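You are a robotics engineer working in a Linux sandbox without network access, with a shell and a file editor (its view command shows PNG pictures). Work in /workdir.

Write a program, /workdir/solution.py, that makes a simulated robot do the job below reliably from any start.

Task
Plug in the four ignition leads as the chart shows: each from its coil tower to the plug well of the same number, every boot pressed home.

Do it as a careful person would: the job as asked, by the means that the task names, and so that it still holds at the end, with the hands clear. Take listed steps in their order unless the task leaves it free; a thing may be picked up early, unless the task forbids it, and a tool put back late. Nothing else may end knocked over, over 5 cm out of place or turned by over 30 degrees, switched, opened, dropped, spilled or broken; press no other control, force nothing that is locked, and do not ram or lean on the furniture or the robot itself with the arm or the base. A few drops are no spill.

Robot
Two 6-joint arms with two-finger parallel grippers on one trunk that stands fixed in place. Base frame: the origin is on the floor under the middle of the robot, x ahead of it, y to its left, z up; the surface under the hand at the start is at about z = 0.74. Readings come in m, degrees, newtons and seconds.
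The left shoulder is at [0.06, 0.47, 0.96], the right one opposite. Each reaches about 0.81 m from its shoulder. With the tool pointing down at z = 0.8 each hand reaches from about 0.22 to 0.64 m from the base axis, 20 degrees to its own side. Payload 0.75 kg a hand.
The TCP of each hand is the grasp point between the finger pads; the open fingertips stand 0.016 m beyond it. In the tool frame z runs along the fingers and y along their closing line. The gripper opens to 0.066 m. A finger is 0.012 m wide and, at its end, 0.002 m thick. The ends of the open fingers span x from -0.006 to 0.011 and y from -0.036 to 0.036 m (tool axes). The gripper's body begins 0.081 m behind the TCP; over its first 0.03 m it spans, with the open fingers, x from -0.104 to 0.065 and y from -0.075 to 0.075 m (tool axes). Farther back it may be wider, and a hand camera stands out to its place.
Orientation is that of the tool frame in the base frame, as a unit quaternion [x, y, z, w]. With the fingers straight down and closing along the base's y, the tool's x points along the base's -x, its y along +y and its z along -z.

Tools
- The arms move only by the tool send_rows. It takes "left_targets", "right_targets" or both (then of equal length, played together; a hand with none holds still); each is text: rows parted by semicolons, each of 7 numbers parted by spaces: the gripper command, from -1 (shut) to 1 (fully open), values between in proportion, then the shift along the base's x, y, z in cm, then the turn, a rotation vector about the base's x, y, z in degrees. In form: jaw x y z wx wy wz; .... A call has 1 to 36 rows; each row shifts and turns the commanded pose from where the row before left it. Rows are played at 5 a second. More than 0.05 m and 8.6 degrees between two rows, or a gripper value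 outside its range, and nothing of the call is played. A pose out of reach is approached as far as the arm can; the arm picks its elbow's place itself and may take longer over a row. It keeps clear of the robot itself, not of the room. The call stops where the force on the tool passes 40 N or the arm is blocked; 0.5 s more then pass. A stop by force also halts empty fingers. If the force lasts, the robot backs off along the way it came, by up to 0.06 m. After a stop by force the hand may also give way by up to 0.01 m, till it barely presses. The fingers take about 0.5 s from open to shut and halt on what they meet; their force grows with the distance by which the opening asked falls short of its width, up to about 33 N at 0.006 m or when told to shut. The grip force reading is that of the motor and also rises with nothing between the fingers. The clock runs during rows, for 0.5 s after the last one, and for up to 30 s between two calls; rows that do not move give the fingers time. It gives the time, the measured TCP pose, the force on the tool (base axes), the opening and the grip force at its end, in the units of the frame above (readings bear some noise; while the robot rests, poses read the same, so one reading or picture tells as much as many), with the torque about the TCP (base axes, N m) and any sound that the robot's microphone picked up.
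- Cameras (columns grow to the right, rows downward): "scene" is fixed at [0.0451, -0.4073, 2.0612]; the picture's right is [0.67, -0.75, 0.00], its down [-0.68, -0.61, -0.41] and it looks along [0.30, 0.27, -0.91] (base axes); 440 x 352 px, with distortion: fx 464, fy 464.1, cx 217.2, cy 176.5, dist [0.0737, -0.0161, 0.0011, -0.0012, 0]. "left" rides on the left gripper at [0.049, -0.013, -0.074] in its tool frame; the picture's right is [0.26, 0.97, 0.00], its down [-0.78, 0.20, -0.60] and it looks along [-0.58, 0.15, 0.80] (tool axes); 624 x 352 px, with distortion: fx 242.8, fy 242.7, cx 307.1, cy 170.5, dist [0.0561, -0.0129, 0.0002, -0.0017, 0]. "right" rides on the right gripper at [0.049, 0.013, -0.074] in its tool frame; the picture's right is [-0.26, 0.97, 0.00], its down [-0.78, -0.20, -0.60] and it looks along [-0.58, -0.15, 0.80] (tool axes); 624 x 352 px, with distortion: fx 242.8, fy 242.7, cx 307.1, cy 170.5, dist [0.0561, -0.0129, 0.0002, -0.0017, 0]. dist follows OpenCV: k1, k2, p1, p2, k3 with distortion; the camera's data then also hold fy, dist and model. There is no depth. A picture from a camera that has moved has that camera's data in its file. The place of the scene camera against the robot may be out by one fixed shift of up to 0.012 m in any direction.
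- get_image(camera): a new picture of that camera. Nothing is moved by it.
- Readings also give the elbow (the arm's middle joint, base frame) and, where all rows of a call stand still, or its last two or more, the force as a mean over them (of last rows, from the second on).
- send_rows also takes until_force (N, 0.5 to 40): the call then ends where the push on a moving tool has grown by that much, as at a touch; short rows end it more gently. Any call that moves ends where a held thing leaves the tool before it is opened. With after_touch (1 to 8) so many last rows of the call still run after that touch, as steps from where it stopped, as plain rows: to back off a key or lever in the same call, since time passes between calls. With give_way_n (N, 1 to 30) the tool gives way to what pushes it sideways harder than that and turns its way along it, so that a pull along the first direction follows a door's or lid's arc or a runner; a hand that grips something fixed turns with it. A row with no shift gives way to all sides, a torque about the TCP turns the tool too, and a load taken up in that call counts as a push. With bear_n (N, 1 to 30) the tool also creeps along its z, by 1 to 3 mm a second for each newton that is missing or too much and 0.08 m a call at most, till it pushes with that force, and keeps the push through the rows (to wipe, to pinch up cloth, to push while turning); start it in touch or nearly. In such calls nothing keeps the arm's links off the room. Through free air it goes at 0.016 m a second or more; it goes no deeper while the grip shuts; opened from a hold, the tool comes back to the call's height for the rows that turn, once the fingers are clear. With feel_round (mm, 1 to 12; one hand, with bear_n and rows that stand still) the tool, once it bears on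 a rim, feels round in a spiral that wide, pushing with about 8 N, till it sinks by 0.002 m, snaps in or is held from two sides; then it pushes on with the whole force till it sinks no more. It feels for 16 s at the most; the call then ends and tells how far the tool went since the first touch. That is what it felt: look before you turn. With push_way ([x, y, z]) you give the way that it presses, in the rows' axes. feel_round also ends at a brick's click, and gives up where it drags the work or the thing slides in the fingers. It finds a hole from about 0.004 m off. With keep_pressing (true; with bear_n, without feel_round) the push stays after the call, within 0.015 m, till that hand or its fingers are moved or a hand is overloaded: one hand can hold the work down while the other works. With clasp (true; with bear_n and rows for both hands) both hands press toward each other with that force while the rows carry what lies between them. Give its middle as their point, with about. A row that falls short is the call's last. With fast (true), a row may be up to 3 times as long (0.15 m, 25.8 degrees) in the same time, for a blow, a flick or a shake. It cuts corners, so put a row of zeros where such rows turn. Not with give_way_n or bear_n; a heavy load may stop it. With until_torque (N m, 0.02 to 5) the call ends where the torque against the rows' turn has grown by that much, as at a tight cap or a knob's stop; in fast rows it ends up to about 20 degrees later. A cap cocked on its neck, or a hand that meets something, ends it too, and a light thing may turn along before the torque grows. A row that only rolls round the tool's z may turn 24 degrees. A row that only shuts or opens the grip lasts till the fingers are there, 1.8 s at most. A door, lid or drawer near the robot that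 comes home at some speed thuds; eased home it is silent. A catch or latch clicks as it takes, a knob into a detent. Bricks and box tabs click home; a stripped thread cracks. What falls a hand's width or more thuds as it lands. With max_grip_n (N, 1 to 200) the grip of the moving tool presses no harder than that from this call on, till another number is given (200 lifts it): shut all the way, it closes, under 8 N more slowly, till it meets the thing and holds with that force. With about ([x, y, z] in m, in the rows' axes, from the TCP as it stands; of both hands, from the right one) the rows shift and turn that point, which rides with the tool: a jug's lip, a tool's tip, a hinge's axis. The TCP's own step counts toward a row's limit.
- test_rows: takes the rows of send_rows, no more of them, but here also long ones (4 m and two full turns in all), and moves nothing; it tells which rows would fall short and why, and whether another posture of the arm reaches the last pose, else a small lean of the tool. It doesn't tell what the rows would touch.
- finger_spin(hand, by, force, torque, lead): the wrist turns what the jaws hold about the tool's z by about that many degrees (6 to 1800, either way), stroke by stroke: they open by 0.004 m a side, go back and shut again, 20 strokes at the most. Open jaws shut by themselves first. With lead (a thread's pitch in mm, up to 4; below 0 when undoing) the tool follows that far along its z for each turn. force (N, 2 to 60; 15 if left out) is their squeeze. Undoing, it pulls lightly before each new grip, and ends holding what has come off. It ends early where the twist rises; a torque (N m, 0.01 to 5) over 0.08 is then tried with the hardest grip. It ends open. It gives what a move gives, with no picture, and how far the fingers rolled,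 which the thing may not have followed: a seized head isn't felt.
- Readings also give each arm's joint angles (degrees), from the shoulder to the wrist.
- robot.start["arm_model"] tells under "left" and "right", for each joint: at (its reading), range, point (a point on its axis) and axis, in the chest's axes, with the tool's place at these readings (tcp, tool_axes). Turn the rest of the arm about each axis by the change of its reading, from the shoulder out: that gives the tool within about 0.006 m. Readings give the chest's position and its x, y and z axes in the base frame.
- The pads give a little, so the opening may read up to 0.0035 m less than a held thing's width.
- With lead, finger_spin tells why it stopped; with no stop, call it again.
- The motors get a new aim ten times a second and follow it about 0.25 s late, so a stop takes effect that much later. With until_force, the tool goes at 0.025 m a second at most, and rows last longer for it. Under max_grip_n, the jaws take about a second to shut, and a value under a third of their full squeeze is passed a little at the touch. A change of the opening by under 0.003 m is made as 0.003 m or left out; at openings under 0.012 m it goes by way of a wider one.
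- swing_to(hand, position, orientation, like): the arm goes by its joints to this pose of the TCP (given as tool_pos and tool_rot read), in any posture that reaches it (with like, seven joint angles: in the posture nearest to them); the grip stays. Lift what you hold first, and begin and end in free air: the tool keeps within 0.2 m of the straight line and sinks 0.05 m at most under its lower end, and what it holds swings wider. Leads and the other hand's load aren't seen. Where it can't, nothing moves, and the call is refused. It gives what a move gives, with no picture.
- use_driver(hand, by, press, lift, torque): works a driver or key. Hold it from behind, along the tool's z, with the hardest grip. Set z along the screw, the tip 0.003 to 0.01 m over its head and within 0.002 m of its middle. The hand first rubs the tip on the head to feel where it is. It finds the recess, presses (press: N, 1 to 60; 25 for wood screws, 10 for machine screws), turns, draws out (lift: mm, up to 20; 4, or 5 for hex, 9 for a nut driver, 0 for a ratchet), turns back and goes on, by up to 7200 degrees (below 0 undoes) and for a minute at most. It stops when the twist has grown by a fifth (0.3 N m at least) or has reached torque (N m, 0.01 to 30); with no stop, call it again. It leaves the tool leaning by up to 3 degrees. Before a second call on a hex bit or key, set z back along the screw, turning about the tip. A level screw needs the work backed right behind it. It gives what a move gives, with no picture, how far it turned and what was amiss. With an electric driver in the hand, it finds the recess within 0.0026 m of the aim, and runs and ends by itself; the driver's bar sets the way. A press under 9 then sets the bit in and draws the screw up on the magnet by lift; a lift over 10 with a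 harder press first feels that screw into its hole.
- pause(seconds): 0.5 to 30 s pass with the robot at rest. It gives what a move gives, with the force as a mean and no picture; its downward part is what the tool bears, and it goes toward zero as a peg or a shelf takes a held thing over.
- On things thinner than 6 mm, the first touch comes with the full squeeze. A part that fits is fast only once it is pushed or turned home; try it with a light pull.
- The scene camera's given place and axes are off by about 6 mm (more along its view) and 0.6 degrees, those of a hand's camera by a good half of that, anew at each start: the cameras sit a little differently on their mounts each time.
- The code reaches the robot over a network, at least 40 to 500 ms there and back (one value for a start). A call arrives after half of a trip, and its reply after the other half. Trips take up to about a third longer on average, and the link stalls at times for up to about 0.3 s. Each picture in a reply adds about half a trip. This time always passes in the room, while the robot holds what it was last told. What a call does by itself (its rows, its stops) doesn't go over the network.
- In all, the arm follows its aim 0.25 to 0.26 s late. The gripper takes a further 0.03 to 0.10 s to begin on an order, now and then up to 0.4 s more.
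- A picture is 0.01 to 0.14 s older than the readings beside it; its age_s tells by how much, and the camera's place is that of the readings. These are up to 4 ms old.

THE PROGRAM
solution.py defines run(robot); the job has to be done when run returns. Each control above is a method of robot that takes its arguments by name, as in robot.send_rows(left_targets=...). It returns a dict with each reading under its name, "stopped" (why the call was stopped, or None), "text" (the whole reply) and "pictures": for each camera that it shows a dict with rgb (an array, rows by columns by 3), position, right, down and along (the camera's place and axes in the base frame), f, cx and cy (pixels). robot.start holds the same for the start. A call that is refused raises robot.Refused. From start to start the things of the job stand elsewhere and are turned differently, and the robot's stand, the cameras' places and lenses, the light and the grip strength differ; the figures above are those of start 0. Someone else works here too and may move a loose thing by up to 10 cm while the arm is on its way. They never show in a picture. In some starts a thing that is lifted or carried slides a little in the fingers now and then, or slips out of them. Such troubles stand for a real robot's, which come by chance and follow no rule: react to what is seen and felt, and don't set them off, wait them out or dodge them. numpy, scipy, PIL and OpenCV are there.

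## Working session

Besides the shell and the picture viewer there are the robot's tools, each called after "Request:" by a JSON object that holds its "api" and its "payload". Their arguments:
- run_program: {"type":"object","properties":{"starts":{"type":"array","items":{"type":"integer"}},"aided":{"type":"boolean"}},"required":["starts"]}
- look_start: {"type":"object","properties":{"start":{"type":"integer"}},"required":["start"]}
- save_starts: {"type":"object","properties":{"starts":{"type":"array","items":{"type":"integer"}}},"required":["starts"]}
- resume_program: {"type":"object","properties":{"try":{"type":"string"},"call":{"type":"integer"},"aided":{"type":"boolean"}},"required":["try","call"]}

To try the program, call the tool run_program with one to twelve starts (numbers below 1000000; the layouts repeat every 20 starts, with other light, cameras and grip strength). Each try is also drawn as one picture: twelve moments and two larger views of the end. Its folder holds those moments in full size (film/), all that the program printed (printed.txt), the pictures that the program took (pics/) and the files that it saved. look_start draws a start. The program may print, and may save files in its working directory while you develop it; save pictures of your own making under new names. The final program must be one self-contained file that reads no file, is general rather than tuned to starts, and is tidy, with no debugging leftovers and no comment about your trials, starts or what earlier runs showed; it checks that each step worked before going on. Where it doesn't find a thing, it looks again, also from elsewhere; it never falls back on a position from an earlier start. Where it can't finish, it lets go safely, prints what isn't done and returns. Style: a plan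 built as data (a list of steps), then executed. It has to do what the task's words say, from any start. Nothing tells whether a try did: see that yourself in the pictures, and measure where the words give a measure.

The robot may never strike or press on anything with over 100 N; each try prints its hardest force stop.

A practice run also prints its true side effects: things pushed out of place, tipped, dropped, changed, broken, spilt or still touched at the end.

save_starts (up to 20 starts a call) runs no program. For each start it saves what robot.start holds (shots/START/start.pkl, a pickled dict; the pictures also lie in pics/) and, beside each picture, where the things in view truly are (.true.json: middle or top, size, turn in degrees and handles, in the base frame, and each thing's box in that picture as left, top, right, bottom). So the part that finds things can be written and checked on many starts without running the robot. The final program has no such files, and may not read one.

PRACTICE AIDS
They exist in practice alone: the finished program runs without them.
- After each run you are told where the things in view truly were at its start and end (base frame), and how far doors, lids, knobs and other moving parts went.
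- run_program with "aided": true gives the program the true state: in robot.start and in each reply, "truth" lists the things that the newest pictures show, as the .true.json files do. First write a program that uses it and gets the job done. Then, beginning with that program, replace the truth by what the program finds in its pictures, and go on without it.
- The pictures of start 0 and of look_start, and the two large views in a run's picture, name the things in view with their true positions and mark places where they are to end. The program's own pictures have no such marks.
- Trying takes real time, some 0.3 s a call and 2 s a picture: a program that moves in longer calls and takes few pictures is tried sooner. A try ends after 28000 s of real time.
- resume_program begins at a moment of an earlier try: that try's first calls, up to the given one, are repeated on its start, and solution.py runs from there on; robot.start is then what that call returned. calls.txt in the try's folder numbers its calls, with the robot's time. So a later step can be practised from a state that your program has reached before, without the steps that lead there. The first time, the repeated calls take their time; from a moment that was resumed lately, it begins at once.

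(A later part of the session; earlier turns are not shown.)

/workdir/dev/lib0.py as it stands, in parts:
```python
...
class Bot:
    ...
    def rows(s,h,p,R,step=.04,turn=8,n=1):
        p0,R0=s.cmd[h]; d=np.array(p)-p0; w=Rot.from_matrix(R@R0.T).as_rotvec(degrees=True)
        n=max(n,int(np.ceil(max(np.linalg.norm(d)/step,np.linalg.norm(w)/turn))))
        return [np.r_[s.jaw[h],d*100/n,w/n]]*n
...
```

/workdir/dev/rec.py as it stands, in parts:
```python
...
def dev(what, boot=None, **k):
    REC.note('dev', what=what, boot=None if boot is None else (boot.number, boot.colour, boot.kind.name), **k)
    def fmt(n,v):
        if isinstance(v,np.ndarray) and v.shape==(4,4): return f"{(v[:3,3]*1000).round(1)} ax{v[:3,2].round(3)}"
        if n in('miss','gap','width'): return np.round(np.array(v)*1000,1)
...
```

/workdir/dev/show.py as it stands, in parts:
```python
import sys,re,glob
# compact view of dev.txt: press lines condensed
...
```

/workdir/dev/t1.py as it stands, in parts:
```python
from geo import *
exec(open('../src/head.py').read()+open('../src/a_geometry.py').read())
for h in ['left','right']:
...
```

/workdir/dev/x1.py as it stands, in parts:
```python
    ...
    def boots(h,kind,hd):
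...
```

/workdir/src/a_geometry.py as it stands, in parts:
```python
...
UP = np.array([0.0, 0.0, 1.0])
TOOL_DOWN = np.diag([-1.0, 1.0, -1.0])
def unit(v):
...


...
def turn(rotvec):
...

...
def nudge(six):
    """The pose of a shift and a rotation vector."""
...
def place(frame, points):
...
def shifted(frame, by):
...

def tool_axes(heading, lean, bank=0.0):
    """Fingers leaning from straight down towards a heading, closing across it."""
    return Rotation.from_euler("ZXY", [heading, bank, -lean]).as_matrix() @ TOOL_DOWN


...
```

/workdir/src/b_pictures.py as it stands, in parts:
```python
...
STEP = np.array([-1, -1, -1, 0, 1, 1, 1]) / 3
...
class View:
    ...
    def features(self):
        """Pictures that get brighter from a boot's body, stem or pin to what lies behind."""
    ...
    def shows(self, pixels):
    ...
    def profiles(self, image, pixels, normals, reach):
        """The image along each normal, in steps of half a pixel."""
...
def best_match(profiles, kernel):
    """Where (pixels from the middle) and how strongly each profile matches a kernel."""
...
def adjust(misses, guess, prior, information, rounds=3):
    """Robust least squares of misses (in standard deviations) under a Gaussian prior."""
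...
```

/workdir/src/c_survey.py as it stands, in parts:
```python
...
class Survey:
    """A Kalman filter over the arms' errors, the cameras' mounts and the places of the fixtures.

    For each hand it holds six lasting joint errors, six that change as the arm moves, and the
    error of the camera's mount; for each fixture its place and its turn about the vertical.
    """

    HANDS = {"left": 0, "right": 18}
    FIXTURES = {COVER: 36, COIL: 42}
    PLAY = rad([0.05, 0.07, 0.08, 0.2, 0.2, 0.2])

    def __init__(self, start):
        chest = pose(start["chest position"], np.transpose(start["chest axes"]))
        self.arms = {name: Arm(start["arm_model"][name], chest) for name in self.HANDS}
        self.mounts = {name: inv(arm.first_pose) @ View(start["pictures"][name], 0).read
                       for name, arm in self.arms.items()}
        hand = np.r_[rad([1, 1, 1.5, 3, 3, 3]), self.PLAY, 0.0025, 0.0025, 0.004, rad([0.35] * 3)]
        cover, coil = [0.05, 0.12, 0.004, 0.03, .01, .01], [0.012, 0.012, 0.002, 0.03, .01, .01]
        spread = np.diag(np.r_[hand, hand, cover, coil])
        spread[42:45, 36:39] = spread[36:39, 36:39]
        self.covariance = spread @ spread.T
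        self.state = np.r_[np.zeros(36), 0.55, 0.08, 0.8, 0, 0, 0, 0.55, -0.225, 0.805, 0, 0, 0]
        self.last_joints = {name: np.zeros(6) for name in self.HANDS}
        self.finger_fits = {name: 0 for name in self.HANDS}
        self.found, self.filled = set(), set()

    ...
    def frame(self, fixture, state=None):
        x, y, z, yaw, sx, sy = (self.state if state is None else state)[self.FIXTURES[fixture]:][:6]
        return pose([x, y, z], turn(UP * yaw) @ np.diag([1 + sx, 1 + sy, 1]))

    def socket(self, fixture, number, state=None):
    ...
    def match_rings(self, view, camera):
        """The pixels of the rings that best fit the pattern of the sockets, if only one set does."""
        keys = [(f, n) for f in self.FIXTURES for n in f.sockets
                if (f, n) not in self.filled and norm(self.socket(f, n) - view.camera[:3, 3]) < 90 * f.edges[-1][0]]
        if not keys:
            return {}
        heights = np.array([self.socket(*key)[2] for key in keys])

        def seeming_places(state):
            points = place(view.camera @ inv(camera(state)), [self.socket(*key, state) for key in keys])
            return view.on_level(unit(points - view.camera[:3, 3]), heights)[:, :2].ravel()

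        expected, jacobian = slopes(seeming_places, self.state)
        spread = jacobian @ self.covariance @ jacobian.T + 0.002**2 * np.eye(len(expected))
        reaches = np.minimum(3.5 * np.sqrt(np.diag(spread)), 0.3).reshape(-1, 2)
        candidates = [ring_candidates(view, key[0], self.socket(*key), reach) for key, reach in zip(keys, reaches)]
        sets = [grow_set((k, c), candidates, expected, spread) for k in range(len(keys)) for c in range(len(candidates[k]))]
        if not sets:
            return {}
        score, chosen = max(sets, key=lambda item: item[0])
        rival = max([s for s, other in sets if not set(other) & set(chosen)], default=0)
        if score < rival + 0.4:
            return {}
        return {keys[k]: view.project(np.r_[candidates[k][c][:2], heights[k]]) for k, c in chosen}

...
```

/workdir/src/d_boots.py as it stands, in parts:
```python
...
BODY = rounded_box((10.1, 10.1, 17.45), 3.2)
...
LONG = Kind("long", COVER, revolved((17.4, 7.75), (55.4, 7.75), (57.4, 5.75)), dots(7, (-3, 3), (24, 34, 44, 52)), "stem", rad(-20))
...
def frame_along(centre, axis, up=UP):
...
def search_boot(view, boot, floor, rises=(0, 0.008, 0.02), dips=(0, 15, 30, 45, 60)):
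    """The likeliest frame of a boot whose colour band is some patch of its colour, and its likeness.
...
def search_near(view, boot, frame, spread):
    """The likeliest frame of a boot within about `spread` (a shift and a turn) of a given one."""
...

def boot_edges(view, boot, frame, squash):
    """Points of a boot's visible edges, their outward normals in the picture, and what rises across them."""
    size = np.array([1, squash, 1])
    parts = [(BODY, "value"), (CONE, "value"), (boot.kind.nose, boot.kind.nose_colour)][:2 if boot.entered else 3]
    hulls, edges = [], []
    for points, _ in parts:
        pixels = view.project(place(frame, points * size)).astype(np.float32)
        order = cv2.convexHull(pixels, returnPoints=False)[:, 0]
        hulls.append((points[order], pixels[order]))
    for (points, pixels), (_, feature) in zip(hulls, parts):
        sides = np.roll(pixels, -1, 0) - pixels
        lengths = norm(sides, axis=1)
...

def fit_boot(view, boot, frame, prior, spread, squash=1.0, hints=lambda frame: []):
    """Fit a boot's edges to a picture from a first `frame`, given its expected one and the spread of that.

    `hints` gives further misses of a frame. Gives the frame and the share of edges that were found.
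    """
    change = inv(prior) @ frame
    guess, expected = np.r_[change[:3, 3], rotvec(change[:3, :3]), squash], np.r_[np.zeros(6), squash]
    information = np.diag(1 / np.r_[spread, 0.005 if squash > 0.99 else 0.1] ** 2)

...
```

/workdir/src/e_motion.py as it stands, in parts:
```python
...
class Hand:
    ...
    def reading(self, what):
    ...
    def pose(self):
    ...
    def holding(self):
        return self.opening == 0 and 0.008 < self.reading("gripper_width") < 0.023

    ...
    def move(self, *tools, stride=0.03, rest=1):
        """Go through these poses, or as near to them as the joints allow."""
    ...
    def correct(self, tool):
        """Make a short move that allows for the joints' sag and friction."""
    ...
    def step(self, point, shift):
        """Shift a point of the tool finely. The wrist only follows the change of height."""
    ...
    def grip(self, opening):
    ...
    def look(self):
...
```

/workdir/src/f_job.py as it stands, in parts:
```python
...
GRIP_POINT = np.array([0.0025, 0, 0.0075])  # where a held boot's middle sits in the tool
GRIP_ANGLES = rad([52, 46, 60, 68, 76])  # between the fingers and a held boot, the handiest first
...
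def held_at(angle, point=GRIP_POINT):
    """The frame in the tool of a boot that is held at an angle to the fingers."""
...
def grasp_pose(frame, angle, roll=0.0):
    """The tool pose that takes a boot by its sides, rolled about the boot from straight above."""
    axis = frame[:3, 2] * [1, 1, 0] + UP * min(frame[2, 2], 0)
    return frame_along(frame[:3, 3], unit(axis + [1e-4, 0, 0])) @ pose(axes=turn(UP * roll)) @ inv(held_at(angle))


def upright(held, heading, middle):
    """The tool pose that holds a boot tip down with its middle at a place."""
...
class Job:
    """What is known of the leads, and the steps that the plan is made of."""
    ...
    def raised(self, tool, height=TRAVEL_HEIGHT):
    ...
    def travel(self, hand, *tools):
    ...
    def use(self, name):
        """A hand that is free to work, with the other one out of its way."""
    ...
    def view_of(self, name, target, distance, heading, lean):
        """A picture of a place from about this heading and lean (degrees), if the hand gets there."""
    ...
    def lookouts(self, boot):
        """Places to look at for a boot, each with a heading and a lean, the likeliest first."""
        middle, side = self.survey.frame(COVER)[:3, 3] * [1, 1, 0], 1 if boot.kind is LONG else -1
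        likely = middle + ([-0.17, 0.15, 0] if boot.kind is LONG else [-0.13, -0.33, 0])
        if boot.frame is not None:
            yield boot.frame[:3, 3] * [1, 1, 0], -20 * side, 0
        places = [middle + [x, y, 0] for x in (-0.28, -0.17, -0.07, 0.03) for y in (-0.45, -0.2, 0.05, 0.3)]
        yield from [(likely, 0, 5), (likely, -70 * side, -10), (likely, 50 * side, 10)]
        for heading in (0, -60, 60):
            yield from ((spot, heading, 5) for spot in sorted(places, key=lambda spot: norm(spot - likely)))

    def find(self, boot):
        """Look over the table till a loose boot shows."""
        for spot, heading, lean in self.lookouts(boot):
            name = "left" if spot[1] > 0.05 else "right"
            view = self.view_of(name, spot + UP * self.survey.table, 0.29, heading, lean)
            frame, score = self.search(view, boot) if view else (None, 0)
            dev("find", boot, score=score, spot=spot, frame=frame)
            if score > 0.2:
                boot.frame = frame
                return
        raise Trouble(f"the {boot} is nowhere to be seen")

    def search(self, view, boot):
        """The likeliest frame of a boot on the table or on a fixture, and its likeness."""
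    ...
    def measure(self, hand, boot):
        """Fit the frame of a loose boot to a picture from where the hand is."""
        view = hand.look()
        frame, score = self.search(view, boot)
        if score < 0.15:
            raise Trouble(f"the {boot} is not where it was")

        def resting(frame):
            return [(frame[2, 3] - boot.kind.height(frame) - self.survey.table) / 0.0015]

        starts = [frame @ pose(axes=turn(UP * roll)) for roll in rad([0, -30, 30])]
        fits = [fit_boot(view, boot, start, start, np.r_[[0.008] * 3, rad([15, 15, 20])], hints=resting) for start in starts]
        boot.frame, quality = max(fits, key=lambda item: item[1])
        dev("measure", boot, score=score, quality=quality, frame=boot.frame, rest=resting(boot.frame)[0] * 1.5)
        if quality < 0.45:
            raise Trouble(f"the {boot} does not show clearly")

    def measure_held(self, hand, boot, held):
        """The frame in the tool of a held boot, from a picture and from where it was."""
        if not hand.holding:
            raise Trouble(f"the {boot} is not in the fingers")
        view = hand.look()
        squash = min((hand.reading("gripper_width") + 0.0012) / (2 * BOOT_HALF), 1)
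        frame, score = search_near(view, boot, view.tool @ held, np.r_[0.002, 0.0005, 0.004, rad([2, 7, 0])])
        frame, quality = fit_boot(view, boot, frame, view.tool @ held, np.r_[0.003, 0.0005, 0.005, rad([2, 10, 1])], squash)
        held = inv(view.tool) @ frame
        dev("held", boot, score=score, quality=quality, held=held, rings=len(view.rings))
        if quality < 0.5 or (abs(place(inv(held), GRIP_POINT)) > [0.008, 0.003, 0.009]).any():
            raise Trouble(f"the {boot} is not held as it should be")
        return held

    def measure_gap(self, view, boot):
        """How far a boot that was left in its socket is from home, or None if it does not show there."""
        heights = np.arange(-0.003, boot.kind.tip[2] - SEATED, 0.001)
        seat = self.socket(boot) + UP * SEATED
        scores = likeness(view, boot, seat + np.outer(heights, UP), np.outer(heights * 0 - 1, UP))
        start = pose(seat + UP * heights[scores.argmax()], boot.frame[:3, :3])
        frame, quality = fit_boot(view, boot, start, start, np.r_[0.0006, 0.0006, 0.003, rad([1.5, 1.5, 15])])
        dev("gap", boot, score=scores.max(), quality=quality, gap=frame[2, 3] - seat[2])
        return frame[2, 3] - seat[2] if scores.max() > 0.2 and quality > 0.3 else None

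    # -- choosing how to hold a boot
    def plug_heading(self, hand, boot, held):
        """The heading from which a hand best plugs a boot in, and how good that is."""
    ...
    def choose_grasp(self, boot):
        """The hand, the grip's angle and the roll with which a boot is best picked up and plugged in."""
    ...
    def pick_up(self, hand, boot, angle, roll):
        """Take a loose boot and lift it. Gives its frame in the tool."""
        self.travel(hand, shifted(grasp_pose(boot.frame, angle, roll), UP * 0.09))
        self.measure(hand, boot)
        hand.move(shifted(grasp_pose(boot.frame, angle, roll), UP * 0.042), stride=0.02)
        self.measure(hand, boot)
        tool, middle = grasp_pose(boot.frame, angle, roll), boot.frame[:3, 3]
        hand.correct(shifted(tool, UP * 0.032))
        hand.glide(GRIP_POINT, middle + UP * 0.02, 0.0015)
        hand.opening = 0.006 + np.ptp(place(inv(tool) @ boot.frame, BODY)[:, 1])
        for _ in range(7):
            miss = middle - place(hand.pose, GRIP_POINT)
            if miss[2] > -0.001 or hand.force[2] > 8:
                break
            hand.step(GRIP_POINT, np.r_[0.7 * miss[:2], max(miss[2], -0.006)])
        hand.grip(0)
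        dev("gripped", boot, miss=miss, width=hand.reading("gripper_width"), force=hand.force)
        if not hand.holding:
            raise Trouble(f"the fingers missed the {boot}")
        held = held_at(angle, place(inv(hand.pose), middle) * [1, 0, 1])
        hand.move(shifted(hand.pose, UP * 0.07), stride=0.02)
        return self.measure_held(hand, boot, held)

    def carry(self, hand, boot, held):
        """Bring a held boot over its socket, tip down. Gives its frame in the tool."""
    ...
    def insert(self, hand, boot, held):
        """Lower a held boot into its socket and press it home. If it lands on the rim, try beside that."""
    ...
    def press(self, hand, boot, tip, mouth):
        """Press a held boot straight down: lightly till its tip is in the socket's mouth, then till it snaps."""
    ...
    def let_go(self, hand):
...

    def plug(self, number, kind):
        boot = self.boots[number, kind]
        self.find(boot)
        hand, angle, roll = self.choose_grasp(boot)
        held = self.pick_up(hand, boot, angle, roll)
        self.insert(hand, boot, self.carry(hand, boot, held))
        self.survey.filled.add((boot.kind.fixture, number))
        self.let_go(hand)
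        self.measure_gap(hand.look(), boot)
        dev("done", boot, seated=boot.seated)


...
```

View /workdir/tmp/a.png

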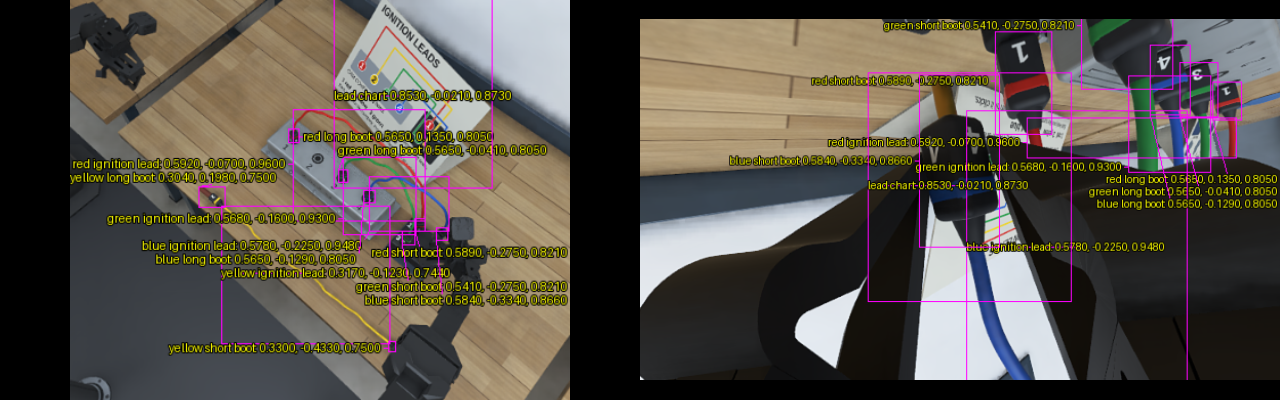

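```bash
cd /workdir && cat > dev/ed.py <<'E'
def sub(f,a,b):
    f='/workdir/src/'+f;s=open(f).read(); assert a in s,(f,a); open(f,'w').write(s.replace(a,b))
def between(f,a,b,new):
    f='/workdir/src/'+f;s=open(f).read();i=s.index(a);j=s.index(b,i) if b else len(s);open(f,'w').write(s[:i]+new+s[j:])
E
cd dev && python - <<'E'
from ed import *
f='c_survey.py'
sub(f,"COIL: 42}","COIL: 40}")
sub(f,"[0.05, 0.12, 0.004, 0.03, .01, .01], [0.012, 0.012, 0.002, 0.03, .01, .01]","[0.05, 0.12, 0.004, 0.03], [0.012, 0.012, 0.002, 0.03]")
sub(f,"spread[42:45, 36:39]","spread[40:43, 36:39]")
sub(f,"0.8, 0, 0, 0, 0.55, -0.225, 0.805, 0, 0, 0]","0.8, 0, 0.55, -0.225, 0.804, 0]")
sub(f,'''        x, y, z, yaw, sx, sy = (self.state if state is None else state)[self.FIXTURES[fixture]:][:6]
        return pose([x, y, z], turn(UP * yaw) @ np.diag([1 + sx, 1 + sy, 1]))''','''        *position, yaw = (self.state if state is None else state)[self.FIXTURES[fixture]:][:4]
        return pose(position, turn(UP * yaw))''')
f='a_geometry.py'
sub(f,"def tool_axes(",'''def rolled(frame, angle):
    return frame @ pose(axes=turn(UP * angle))


def tool_axes(''')
f='d_boots.py'
sub(f,"def boot_edges(view, boot, frame, squash):","def boot_edges(view, boot, frame):")
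sub(f,"    size = np.array([1, squash, 1])\n","")
sub(f," * size","")
between(f,"def fit_boot(",None,'''def fit_boot(view, boot, start, expected, spread, width=1.0, hints=lambda frame: []):
    """Fit a boot's edges to a picture from a first frame, given the expected one and the spread of that.

    The boot may be rolled anyhow, and squeezed to a width along the expected y. `hints` gives
    further misses of a frame. Gives the frame and the share of its edges that were found.
    """
    def frame_of(state, squash=1.0):
        return rolled(expected @ nudge(np.r_[state[:5], 0]) @ np.diag([1, squash, 1, 1]), state[5])

    def project(state, points):
        return view.project(place(frame_of(state, state[6]), points))

    def fit(roll):
        squash = min(width / np.ptp(BODY @ turn(UP * roll)[1]), 1)
        prior, change = np.r_[np.zeros(5), roll, squash], inv(expected) @ start
        guess = np.r_[change[:3, 3], np.cross(UP, change[:3, 2])[:2], roll, squash]
        information = np.diag(1 / np.r_[spread, rad(10), 0.005 if squash > 0.97 else 0.1] ** 2)
        for reach, noise in ((8, 2.0), (6, 1.2), (4, 0.8), (4, 0.6)):
            edges = boot_edges(view, boot, frame_of(guess, guess[6]))
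            offsets, strengths = np.hstack([
                best_match(view.profiles(view.features[feature], project(guess, points), normals, reach), STEP)
                for points, normals, feature in edges])
            points, normals = (np.vstack([edge[k] for edge in edges]) for k in (0, 1))
            pixels = project(guess, points)
            shown = view.shows(pixels)
            weights = np.clip(strengths / 0.1 - 0.5, 0, 1) * shown / noise

            def misses(state):
                across = ((project(state, points) - pixels) * normals).sum(1)
                return np.r_[(across - offsets) * weights, hints(frame_of(state))]

            guess, _ = adjust(misses, guess, prior, information, 2)
        agreed = (weights > 0) * np.exp(-(offsets / 2) ** 2)
        return frame_of(guess), agreed.sum() / max(shown.sum(), 40), guess, pixels, offsets, agreed > .5, shown

    best = max(map(fit, rad([0, -25, 25, 45])), key=lambda item: item[1])
    fit_boot.last = best[2], None, *best[3:]  # DEV
    return best[:2]
''')
f='e_motion.py'
sub(f,'self.reading("gripper_width") < 0.023','self.reading("gripper_width") < 0.027')
f='f_job.py'
sub(f,"return frame_along(frame[:3, 3], unit(axis + [1e-4, 0, 0])) @ pose(axes=turn(UP * roll)) @ inv(held_at(angle))","return rolled(frame_along(frame[:3, 3], unit(axis + [1e-4, 0, 0])), roll) @ inv(held_at(angle))")
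between(f,"        starts = [frame @ pose","        dev(\"measure\"",'''        boot.frame, quality = fit_boot(view, boot, frame, frame, np.r_[[0.008] * 3, rad([15, 15])], hints=resting)
''')
between(f,"        squash = min((hand","        held = inv(view.tool)",'''        expected = view.tool @ frame_along(held[:3, 3], held[:3, 2], -UP)
        frame, score = search_near(view, boot, expected, np.r_[0.002, 0.0005, 0.004, rad([2, 7, 0])])
        frame, quality = fit_boot(view, boot, frame, expected, np.r_[0.003, 0.0005, 0.005, rad([2, 10])], view.opening + 0.001)
''')
sub(f,'quality=quality, held=held, rings','quality=quality, held=held, roll=np.degrees(fit_boot.last[0][5]), squash=fit_boot.last[0][6], rings')
sub(f,"(abs(place(inv(held), GRIP_POINT)) > [0.008, 0.003, 0.009]).any()","(abs(place(inv(held), GRIP_POINT)) > [0.008, 0.008, 0.009]).any()")
sub(f,"start = pose(seat + UP * heights[scores.argmax()], boot.frame[:3, :3])","start = pose(seat + UP * heights[scores.argmax()], TOOL_DOWN)")
sub(f,"np.r_[0.0006, 0.0006, 0.003, rad([1.5, 1.5, 15])])","np.r_[0.0006, 0.0006, 0.003, rad([1.5, 1.5])])")
between(f,"    def measure_gap(self","        heights =",'''    def inspect(self, view, boot):
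        """Take from a picture how a boot stands in its socket. Gives whether it shows there."""
''')
sub(f,"        return frame[2, 3] - seat[2] if scores.max() > 0.2 and quality > 0.3 else None\n",'''        if scores.max() < 0.2 or quality < 0.5:
            return False
        boot.frame, boot.seated = frame, frame[2, 3] - seat[2] < (0.003 if boot.seated else 0)
        return True
''')
sub(f,'''            frame, score = self.search(view, boot) if view else (None, 0)
''','''            if view is None:
                continue
            for other in self.boots.values():
                frame, score = search_boot(view, other, self.survey.table, [0], [0])
                if score > 0.3 and not other.entered:
                    other.frame = frame
            frame, score = self.search(view, boot)
''')
sub(f,'''        likely = middle + ([-0.17, 0.15, 0] if boot.kind is LONG else [-0.13, -0.33, 0])
        if boot.frame is not None:
            yield boot.frame[:3, 3] * [1, 1, 0], -20 * side, 0
''','''        likely = middle + ([-0.17, 0.17, 0] if boot.kind is LONG else [-0.13, -0.33, 0])
        if boot.frame is not None:
            yield boot.frame[:3, 3] * [1, 1, 0], -40 * side, 10
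''')
sub(f,"yield from [(likely, 0, 5), (likely, -70 * side, -10), (likely, 50 * side, 10)]","yield from [(likely, -60 * side, 10), (likely, 0, 10), (likely, 50 * side, 10)]")
sub(f,"yield from ((spot, heading, 5) for","yield from ((spot, heading, 10) for")
between(f,"    def plug(self",None,'''    def put_down(self, hand, tool):
        """Lower a held boot gently to where the tool has this pose."""
        hand.move(self.raised(hand.pose, 0.16), self.raised(tool, 0.16), shifted(tool, UP * 0.03))
        hand.move(shifted(tool, UP * 0.008), stride=0.008)

    def recover(self, boot):
        """Free the hands after trouble; a held boot goes back to where it lay."""
        for hand in self.hands.values():
            if hand.holding and not boot.entered:
                with suppress(Trouble):
                    self.put_down(hand, self.taken_at)
            if not hand.parked:
                with suppress(Trouble):
                    self.let_go(hand)

    def fetch_and_insert(self, boot):
        self.find(boot)
        hand, angle, roll = self.choose_grasp(boot)
        held = self.pick_up(hand, boot, angle, roll)
        self.insert(hand, boot, self.carry(hand, boot, held))
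        return hand

    def press_again(self, boot):
        """Take a boot that stands too high in its socket and press it home."""
        options = [(*self.plug_heading(hand, boot, held_at(angle))[::-1], hand.name, angle)
                   for hand, angle in product(self.hands.values(), GRIP_ANGLES[:2])]
        _, heading, name, angle = max(options)
        hand, middle = self.use(name), boot.frame[:3, 3]
        tool = upright(held_at(angle), heading, middle)
        self.travel(hand, shifted(tool, -0.06 * tool[:3, 2]))
        hand.correct(shifted(tool, -0.035 * tool[:3, 2]))
        for back in (0.025, 0.012, 0, 0):
            hand.step(GRIP_POINT, middle - back * tool[:3, 2] - place(hand.pose, GRIP_POINT))
        hand.grip(0)
        held = self.measure_held(hand, boot, inv(hand.pose) @ boot.frame)
        self.press(hand, boot, place(held, boot.kind.tip), self.socket(boot))
        return hand

    def look_at_socket(self, boot):
        """Look from several sides whether a boot is in its socket, and how deep."""
        name = "left" if self.socket(boot)[1] > 0.03 else "right"
        for heading in (20, -20, 55, -55):
            view = self.view_of(name, self.socket(boot) + UP * 0.025, 0.16, heading, 40)
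            if view and self.inspect(view, boot):
                return
        boot.entered = boot.seated = False

    # -- the steps of the plan

    def plug(self, number, kind):
        """Get one boot home in its socket."""
        boot = self.boots[number, kind]
        for _ in range(5):
            if boot.seated:
                return
            try:
                hand = self.press_again(boot) if boot.entered else self.fetch_and_insert(boot)
                self.survey.filled.add((boot.kind.fixture, number))
                self.let_go(hand)
                if not self.inspect(hand.look(), boot):
                    self.look_at_socket(boot)
            except Trouble as trouble:
                print(f"Trouble: {trouble}.")
                dev("TROUBLE", boot, why=str(trouble)[:110])
                self.recover(boot)
                if boot.entered:
                    self.look_at_socket(boot)
            dev("done", boot, seated=boot.seated)

    def check(self, number, kind):
        """Look whether a boot is still home, and plug it again if not."""
        boot = self.boots[number, kind]
        if boot.entered:
            self.look_at_socket(boot)
        self.plug(number, kind)


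BOOTS = [(number, kind) for number in (1, 3, 4, 2) for kind in ("long", "short")]
PLAN = [
    ("calibrate", "left"),
    ("calibrate", "right"),
    *[("plug", *boot) for boot in BOOTS],
    *[("check", *boot) for boot in sorted(BOOTS, key=lambda boot: boot[::-1])],
    ("park", "left"),
    ("park", "right"),
]


def run(robot):
    job = Job(robot)
    for step, *arguments in PLAN:
        getattr(job, step)(*arguments)
    for boot in job.boots.values():
        if not boot.seated:
            print(f"Not done: the {boot} is not home.")
''')
sub(f,"        hand.grip(0)\n        dev(\"gripped\"","        hand.grip(0)\n        self.taken_at = hand.pose\n        dev(\"gripped\"")
E
cd .. && sed -i 's/float(re.search(r.quality=(\[\\d.\]+).,l)\[1\])>.85/float(re.search(r"quality=([\\d.]+)",l)[1])>.8/' dev/show.py && ./build.sh dev/rec.py
```

```text
1259 solution.py
```

Request:
{"api": "run_program", "payload": {"starts": [0,1,2,3]}}

```text
start 0: the program ran to its end; ended at 604 s after 466 calls; force stops 1, the hardest at 40 N; side effects: none; picture: runs/016_start0/film.png
truly, at the start (base frame, m): red ignition lead middle [0.449, -0.093, 0.744]; red long boot middle [0.447, 0.248, 0.75], turned -91.0 degrees; red short boot middle [0.45, -0.422, 0.75], turned 91.0 degrees; yellow ignition lead middle [0.317, -0.123, 0.744]; yellow long boot middle [0.304, 0.197, 0.75], turned -84.0 degrees; yellow short boot middle [0.33, -0.432, 0.75], turned -134.0 degrees; green ignition lead middle [0.425, -0.096, 0.745]; green long boot middle [0.43, 0.145, 0.75], turned -92.0 degrees; green short boot middle [0.42, -0.325, 0.75], turned -101.0 degrees; blue ignition lead middle [0.349, -0.139, 0.745]; blue long boot middle [0.35, 0.087, 0.75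], turned -93.0 degrees; blue short boot middle [0.347, -0.353, 0.75], turned 83.0 degrees
truly, at the end (base frame, m): red ignition lead middle [0.592, -0.071, 0.96]; red long boot middle [0.565, 0.135, 0.805], turned -16.0 degrees; red short boot middle [0.589, -0.275, 0.821], turned -135.0 degrees; yellow ignition lead middle [0.563, -0.151, 0.952]; yellow long boot middle [0.565, 0.047, 0.805], turned -21.0 degrees; yellow short boot middle [0.541, -0.333, 0.821], turned 135.0 degrees; green ignition lead middle [0.568, -0.159, 0.931]; green long boot middle [0.565, -0.041, 0.805], turned -30.0 degrees; green short boot middle [0.541, -0.275, 0.821], turned -136.0 degrees; blue ignition lead middle [0.579, -0.232, 0.927]; blue long boot middle [0.565, -0.129, 0.805], turned -20.0 degrees; blue short boot middle [0.589, -0.333, 0.821], turned 135.0 degrees
Trouble: the short boot 3 (green) is not where it was.
Trouble: the short boot 4 (blue) is not in the fingers.

start 1: the program ran to its end; ended at 559 s after 416 calls; force stops 0; side effects: none; picture: runs/016_start1/film.png
truly, at the start (base frame, m): red ignition lead middle [0.406, 0.016, 0.744]; red long boot middle [0.413, 0.357, 0.75], turned -93.0 degrees; red short boot middle [0.398, -0.313, 0.75], turned 94.0 degrees; yellow ignition lead middle [0.341, -0.159, 0.744]; yellow long boot middle [0.303, 0.159, 0.75], turned -81.0 degrees; yellow short boot middle [0.383, -0.465, 0.75], turned -94.0 degrees; green ignition lead middle [0.45, -0.108, 0.745]; green long boot middle [0.431, 0.132, 0.75], turned -86.0 degrees; green short boot middle [0.468, -0.337, 0.75], turned -95.0 degrees; blue ignition lead middle [0.34, -0.102, 0.747]; blue long boot middle [0.349, 0.123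, 0.75], turned -82.0 degrees; blue short boot middle [0.336, -0.317, 0.75], turned -88.0 degrees
truly, at the end (base frame, m): red ignition lead middle [0.599, -0.069, 0.958]; red long boot middle [0.565, 0.135, 0.805], turned -10.0 degrees; red short boot middle [0.589, -0.275, 0.821], turned -135.0 degrees; yellow ignition lead middle [0.572, -0.152, 0.95]; yellow long boot middle [0.565, 0.047, 0.805], turned -19.0 degrees; yellow short boot middle [0.541, -0.333, 0.821], turned 135.0 degrees; green ignition lead middle [0.566, -0.164, 0.93]; green long boot middle [0.565, -0.041, 0.805], turned -31.0 degrees; green short boot middle [0.541, -0.275, 0.821], turned -135.0 degrees; blue ignition lead middle [0.577, -0.232, 0.927]; blue long boot middle [0.565, -0.129, 0.806], turned -21.0 degrees; blue short boot middle [0.589, -0.333, 0.821], turned 135.0 degrees
Trouble: the short boot 3 (green) is not where it was.

start 2: the program ran to its end; ended at 647 s after 409 calls; force stops 0; side effects: none; picture: runs/016_start2/film.png
truly, at the start (base frame, m): red ignition lead middle [0.41, -0.102, 0.744]; red long boot middle [0.439, 0.238, 0.75], turned -96.0 degrees; red short boot middle [0.382, -0.43, 0.75], turned 82.0 degrees; yellow ignition lead middle [0.314, -0.111, 0.744]; yellow long boot middle [0.306, 0.21, 0.75], turned -85.0 degrees; yellow short boot middle [0.321, -0.421, 0.75], turned -135.0 degrees; green ignition lead middle [0.456, -0.119, 0.745]; green long boot middle [0.466, 0.122, 0.75], turned -93.0 degrees; green short boot middle [0.447, -0.348, 0.75], turned -102.0 degrees; blue ignition lead middle [0.361, -0.082, 0.745]; blue long boot middle [0.367, 0.144, 0.75], turned -95.0 degrees; blue short boot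 middle [0.356, -0.296, 0.75], turned 82.0 degrees
truly, at the end (base frame, m): red ignition lead middle [0.591, -0.078, 0.957]; red long boot middle [0.565, 0.135, 0.805], turned -10.0 degrees; red short boot middle [0.589, -0.275, 0.821], turned 135.0 degrees; yellow ignition lead middle [0.563, -0.151, 0.952]; yellow long boot middle [0.565, 0.047, 0.806], turned -15.0 degrees; yellow short boot middle [0.541, -0.333, 0.821], turned 135.0 degrees; green ignition lead middle [0.573, -0.174, 0.922]; green long boot middle [0.565, -0.041, 0.805], turned 5.0 degrees; green short boot middle [0.541, -0.275, 0.821], turned 135.0 degrees; blue ignition lead middle [0.583, -0.232, 0.927]; blue long boot middle [0.565, -0.129, 0.805], turned -20.0 degrees; blue short boot middle [0.589, -0.333, 0.821], turned 135.0 degrees

start 3: the program ran to its end; ended at 584 s after 430 calls; force stops 1, the hardest at 42 N; side effects: none; picture: runs/016_start3/film.png
truly, at the start (base frame, m): red ignition lead middle [0.415, 0.048, 0.744]; red long boot middle [0.403, 0.389, 0.75], turned -89.0 degrees; red short boot middle [0.425, -0.281, 0.75], turned 93.0 degrees; yellow ignition lead middle [0.277, -0.088, 0.744]; yellow long boot middle [0.266, 0.233, 0.75], turned -87.0 degrees; yellow short boot middle [0.306, -0.396, 0.75], turned 126.0 degrees; green ignition lead middle [0.38, -0.041, 0.745]; green long boot middle [0.379, 0.2, 0.75], turned -91.0 degrees; green short boot middle [0.381, -0.27, 0.75], turned -100.0 degrees; blue ignition lead middle [0.31, -0.014, 0.745]; blue long boot middle [0.314, 0.212, 0.75], turned -93.0 degrees; blue short boot middle [0.301, -0.229, 0.75], turned 78.0 degrees
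truly, at the end (base frame, m): red ignition lead middle [0.542, 0.025, 0.956]; red long boot middle [0.515, 0.235, 0.805], turned -6.0 degrees; red short boot middle [0.539, -0.175, 0.821], turned 94.0 degrees; yellow ignition lead middle [0.523, -0.052, 0.95]; yellow long boot middle [0.515, 0.147, 0.805], turned -10.0 degrees; yellow short boot middle [0.491, -0.233, 0.821], turned 135.0 degrees; green ignition lead middle [0.517, -0.069, 0.928]; green long boot middle [0.515, 0.059, 0.805], turned -15.0 degrees; green short boot middle [0.491, -0.176, 0.821], turned 146.0 degrees; blue ignition lead middle [0.527, -0.133, 0.927]; blue long boot middle [0.515, -0.029, 0.805], turned -20.0 degrees; blue short boot middle [0.539, -0.233, 0.821], turned 140.0 degrees
Trouble: the right arm fell short: stopped in row 2 (right hand): the force on the tool passed its limit at 42 N (the readings are from after the stop); the commanded pose is now the measured one.
```

```bash
cd /workdir && cat > dev/brief.py <<'E'
import sys,re,glob,pickle,numpy as np
def brief(dd,full):
    log=pickle.load(open(dd+'/log.pkl','rb'));n=0;out=[];cur='';pr=[];key=None;bad=False;rows=[];checks=[]
    def flush():
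        nonlocal pr,cur
        if pr:
            m=max(p[1] for p in pr);cur+=f" P{len(pr)}({pr[-1][0]:.0f}mm {m:.0f}N{'!' if pr[-1][2] else ''})";pr=[]
    for k,a,r in log:
        if r and 'n' in r: n=r['n']
        if k!='dev': continue
        w=a['what'];b=a['boot'] and f"{a['boot'][0]}{a['boot'][2][0].upper()}"
        if w=='press': pr.append((a['miss'][2]*1000,a['force'][2],a['snapped']));continue
        flush()
        if w=='gap' and not cur: checks.append(f"{b}:{a['gap']*1000:.1f}"+('' if a['quality']>.7 and a['score']>.5 else f"(q{a['quality']:.2f} s{a['score']:.2f})"));continue
        if w=='calibrated': continue
        if not cur: cur=f'{n:3d} {b}'
        if w=='find': cur+=f" f{a['score']:.1f}"
        elif w=='grasp': cur+=f" {a['hand'][0].upper()}{a['angle']:.0f}"+(f"r{a['roll']:.0f}" if abs(a['roll'])>1 else '')+(f"(m{a['merit']:.1f})" if a['merit']<.6 else '')
        elif w=='measure': cur+=f" q{a['quality']:.2f}"+(f"/dip{-np.degrees(np.arcsin(a['frame'][2,2])):.0f}" if abs(a['frame'][2,2])>.15 else '')+(f"/rest{a['rest']:.1f}" if abs(a['rest'])>1.5 else '')
        elif w=='gripped': cur+=f" w{a['width']*1000:.0f}"+(f" miss{(a['miss']*1000).round().astype(int)}" if abs(a['miss']).max()>.0025 else '')
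        elif w=='held': cur+=(f" h{a['quality']:.2f}" if a['quality']<.75 else '')+(f" H{(a['held'][:3,3]*1000).round().astype(int)}" if abs(a['held'][:3,3]-[.0025,0,.0075]).max()>.004 else '')
        elif w=='carry': cur+=f" hd{a['heading']:.0f}"+(f"(m{a['merit']:.1f})" if a['merit']<.6 else '')
        elif w=='shove': cur+=f" SHOVE{'!' if a['snapped'] else ''}"
        elif w=='gap': cur+=f" g{a['gap']*1000:.1f}"+('' if a['quality']>.7 else f"(q{a['quality']:.2f})")
        elif w=='TROUBLE': cur+=f" **@{n} {a['why'][:70]}**"
        elif w=='done': rows.append(cur+('' if a['seated'] else ' NOT'));cur=''
        else: cur+=' '+w.upper()
    rows.append(cur)
    print('==',dd.split('/')[-1],'checks',' '.join(checks))
    for r in rows:
        if r and (full or re.search(r'\*\*|NOT|SHOVE|P.*P| h0| H\[|3\dN|f0\.[01]|\(m|miss|q0\.[0-5]|[A-Z]{4}',r)): print(r)
    t=open(dd+'/dev.txt').read()
    if 'Traceback' in t: print(t[-500:])
full='-a' in sys.argv
for d in [a for a in sys.argv[1:] if a[0]!='-']:
    d,_,only=d.partition(':')
    for dd in sorted(glob.glob(f'/workdir/runs/{int(d):03d}_start{only or "*"}'),key=lambda s:int(s.split('start')[-1])): brief(dd,full)
E
python dev/brief.py 16 -a
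```

```text
== 016_start0 checks 1L:0.3 2L:-0.3 3L:-1.5 4L:-0.7 1S:-0.2 2S:-0.8(q0.51 s0.93) 3S:-0.8(q0.53 s0.96) 4S:0.5
 23 1L f1.0 L68 q0.93 q0.93 w13 hd-15 P13(39mm 18N!) g-0.9
 64 1S f0.4 R52 q0.90 q0.91 w13 hd45 P12(17mm 29N!) g-1.1
108 3L f1.0 L68(m0.5) q0.93 q0.92 w13 hd-30 P12(39mm 28N!) g-0.9
150 3S f0.1 f0.3 R68r15(m-0.0) **@154 the short boot 3 (green) is not where it was** NOT
158 3S f0.9 R52 q0.88/dip28 q0.89/dip28 w13 hd45 P8(17mm 24N!) g-0.8
196 4L f0.9 R52 q0.92/rest-2.1 q0.90/rest-2.6 w13 hd-20 P17(40mm 19N!) g-2.5
245 4S f0.3 R52 q0.92/dip35 q0.94/dip36 w18 hd45 **@265 the short boot 4 (blue) is not in the fingers** NOT
269 4S f0.4 R52 q0.90/dip27 q0.89/dip27 w13 hd45 P9(17mm 19N!) g-1.0
312 2L f0.0 f0.0 f0.5 L52 q0.92 q0.93 w13 hd-20 P15(39mm 15N!) g-1.2
360 2S f0.0 f0.0 f0.4 R52 q0.90/rest1.5 q0.92 w13 hd45 P4(3mm 18N) P5(1mm 17N) P6(1mm 21N) P5(-0mm 16N) P14(11mm 36N) SHOVE! g-1.0(q0.68)
== 016_start1 checks 1L:-0.0 2L:-1.0 3L:0.3 4L:1.0 1S:-0.7(q0.62 s1.00) 2S:-0.3(q0.47 s0.76) 2S:0.3(q0.64 s1.00) 3S:-0.7(q0.63 s1.00) 4S:-0.7
 23 1L f0.0 f0.8 L52 q0.90 q0.92 w13 hd-10 P16(40mm 23N!) g-1.2
 70 1S f0.6 R52 q0.91 q0.92 w13 hd45 P8(18mm 19N!) g-1.0
107 3L f1.0 L68(m0.4) q0.92 q0.92 w13 hd-30 P11(40mm 21N!) g-0.8
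147 3S f0.6 R60r15 **@149 the short boot 3 (green) is not where it was** NOT
153 3S f1.0 R60r15(m-0.2) q0.90/dip31 q0.84/dip31 w13 hd45 P13(19mm 27N!) g-1.0
194 4L f0.9 R52 q0.92 q0.92 w13 hd-20 P14(38mm 17N!) g0.8
237 4S f0.1 f0.1 f0.4 R52 q0.90/dip36 q0.91/dip36 w13 hd45 P14(19mm 28N!) g-1.1
285 2L f0.1 f0.0 f0.0 f0.0 f0.0 f0.0 f1.0 L52 q0.91 q0.91 w13 hd-20 P16(40mm 23N!) g-0.8
348 2S f0.0 f0.0 f0.5 R52 q0.90 q0.92 w13 hd45 P5(4mm 16N) P9(17mm 17N!) g-0.4(q0.69)
== 016_start2 checks 1L:-0.4 2L:0.2 3L:-1.1 4L:-0.5 1S:0.2(q0.66 s0.33) 2S:-0.4(q0.46 s0.76) 2S:-0.8(q0.59 s1.00) 3S:-1.1(q0.60 s1.00) 4S:0.7
 23 1L f0.9 L52 q0.93 q0.91 w13 hd-10 P14(40mm 18N!) g-0.9
 68 1S f0.0 f0.3 R52 q0.90 q0.93 w13 hd45 P11(18mm 20N!) g-0.9
112 3L f0.9 R52r-15(m-0.0) q0.92/rest-2.2 q0.92/rest-2.8 w13 hd5 P14(40mm 23N!) g-0.6
159 3S f0.8 R60 q0.89/dip28 q0.89/dip28 w13 hd45 P14(19mm 32N!) g-1.1
204 4L f0.9 R46 q0.92/rest-2.6 q0.92/rest-3.2 w13 hd-20 P14(40mm 19N!) g-1.5
260 4S f1.0 R52 q0.92/dip34 q0.93/dip34 w13 hd45 P8(17mm 13N!) g-0.0
296 2L f0.0 f0.0 f0.9 L52 q0.89 q0.92 w13 hd-15 P16(39mm 24N!) g0.2
346 2S f0.0 f0.0 f0.5 R52 q0.91 q0.92 w13 hd45 P8(18mm 18N!) g-0.9(q0.66)
== 016_start3 checks 1L:0.2 2L:-0.5 3L:-0.9 4L:0.4 1S:-0.3 2S:0.0(q0.69 s0.67) 3S:0.0(q0.63 s0.84) 4S:-1.4(q0.62 s0.70)
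 23 1L f0.3 L60 q0.92 q0.92 w13 hd-5 P15(40mm 20N!) g-0.6
 68 1S f0.5 R76 q0.78 q0.79 w13 hd5 P11(17mm 20N!) g-1.1
110 3L f0.0 f0.8 L52 q0.92 q0.92 w13 hd-15 P16(41mm 29N!) g-1.1
164 3S f0.8 R52 q0.91/dip34 q0.93/dip34 w13 hd55 P10(17mm 15N!) g-0.3
204 4L f0.8 L52 q0.91 q0.92/rest-1.7 w13 hd-20 P16(40mm 15N!) g-1.9
252 4S f0.1 f0.0 f0.2 f0.0 f0.0 f0.5 R52 q0.87/dip36/rest4.2 q0.88/dip37/rest4.0 w13 H[7 0 6] hd50 H[7 0 6] H[7 0 6] P5(1mm 16N) P14(15mm 35N) SHOVE! **@309 the right arm fell short: stopped in row 2 (right hand): the force on ** g-0.5
316 2L f0.0 f0.0 f0.0 f0.0 f0.0 f0.0 f0.9 L52 q0.90 q0.91 w13 hd-10 P16(40mm 25N!) g-0.9
372 2S f0.0 f0.0 f0.0 f0.4 R52 q0.91/rest1.8 q0.92 w13 hd45 P7(18mm 19N!) g-0.7(q0.61)
```

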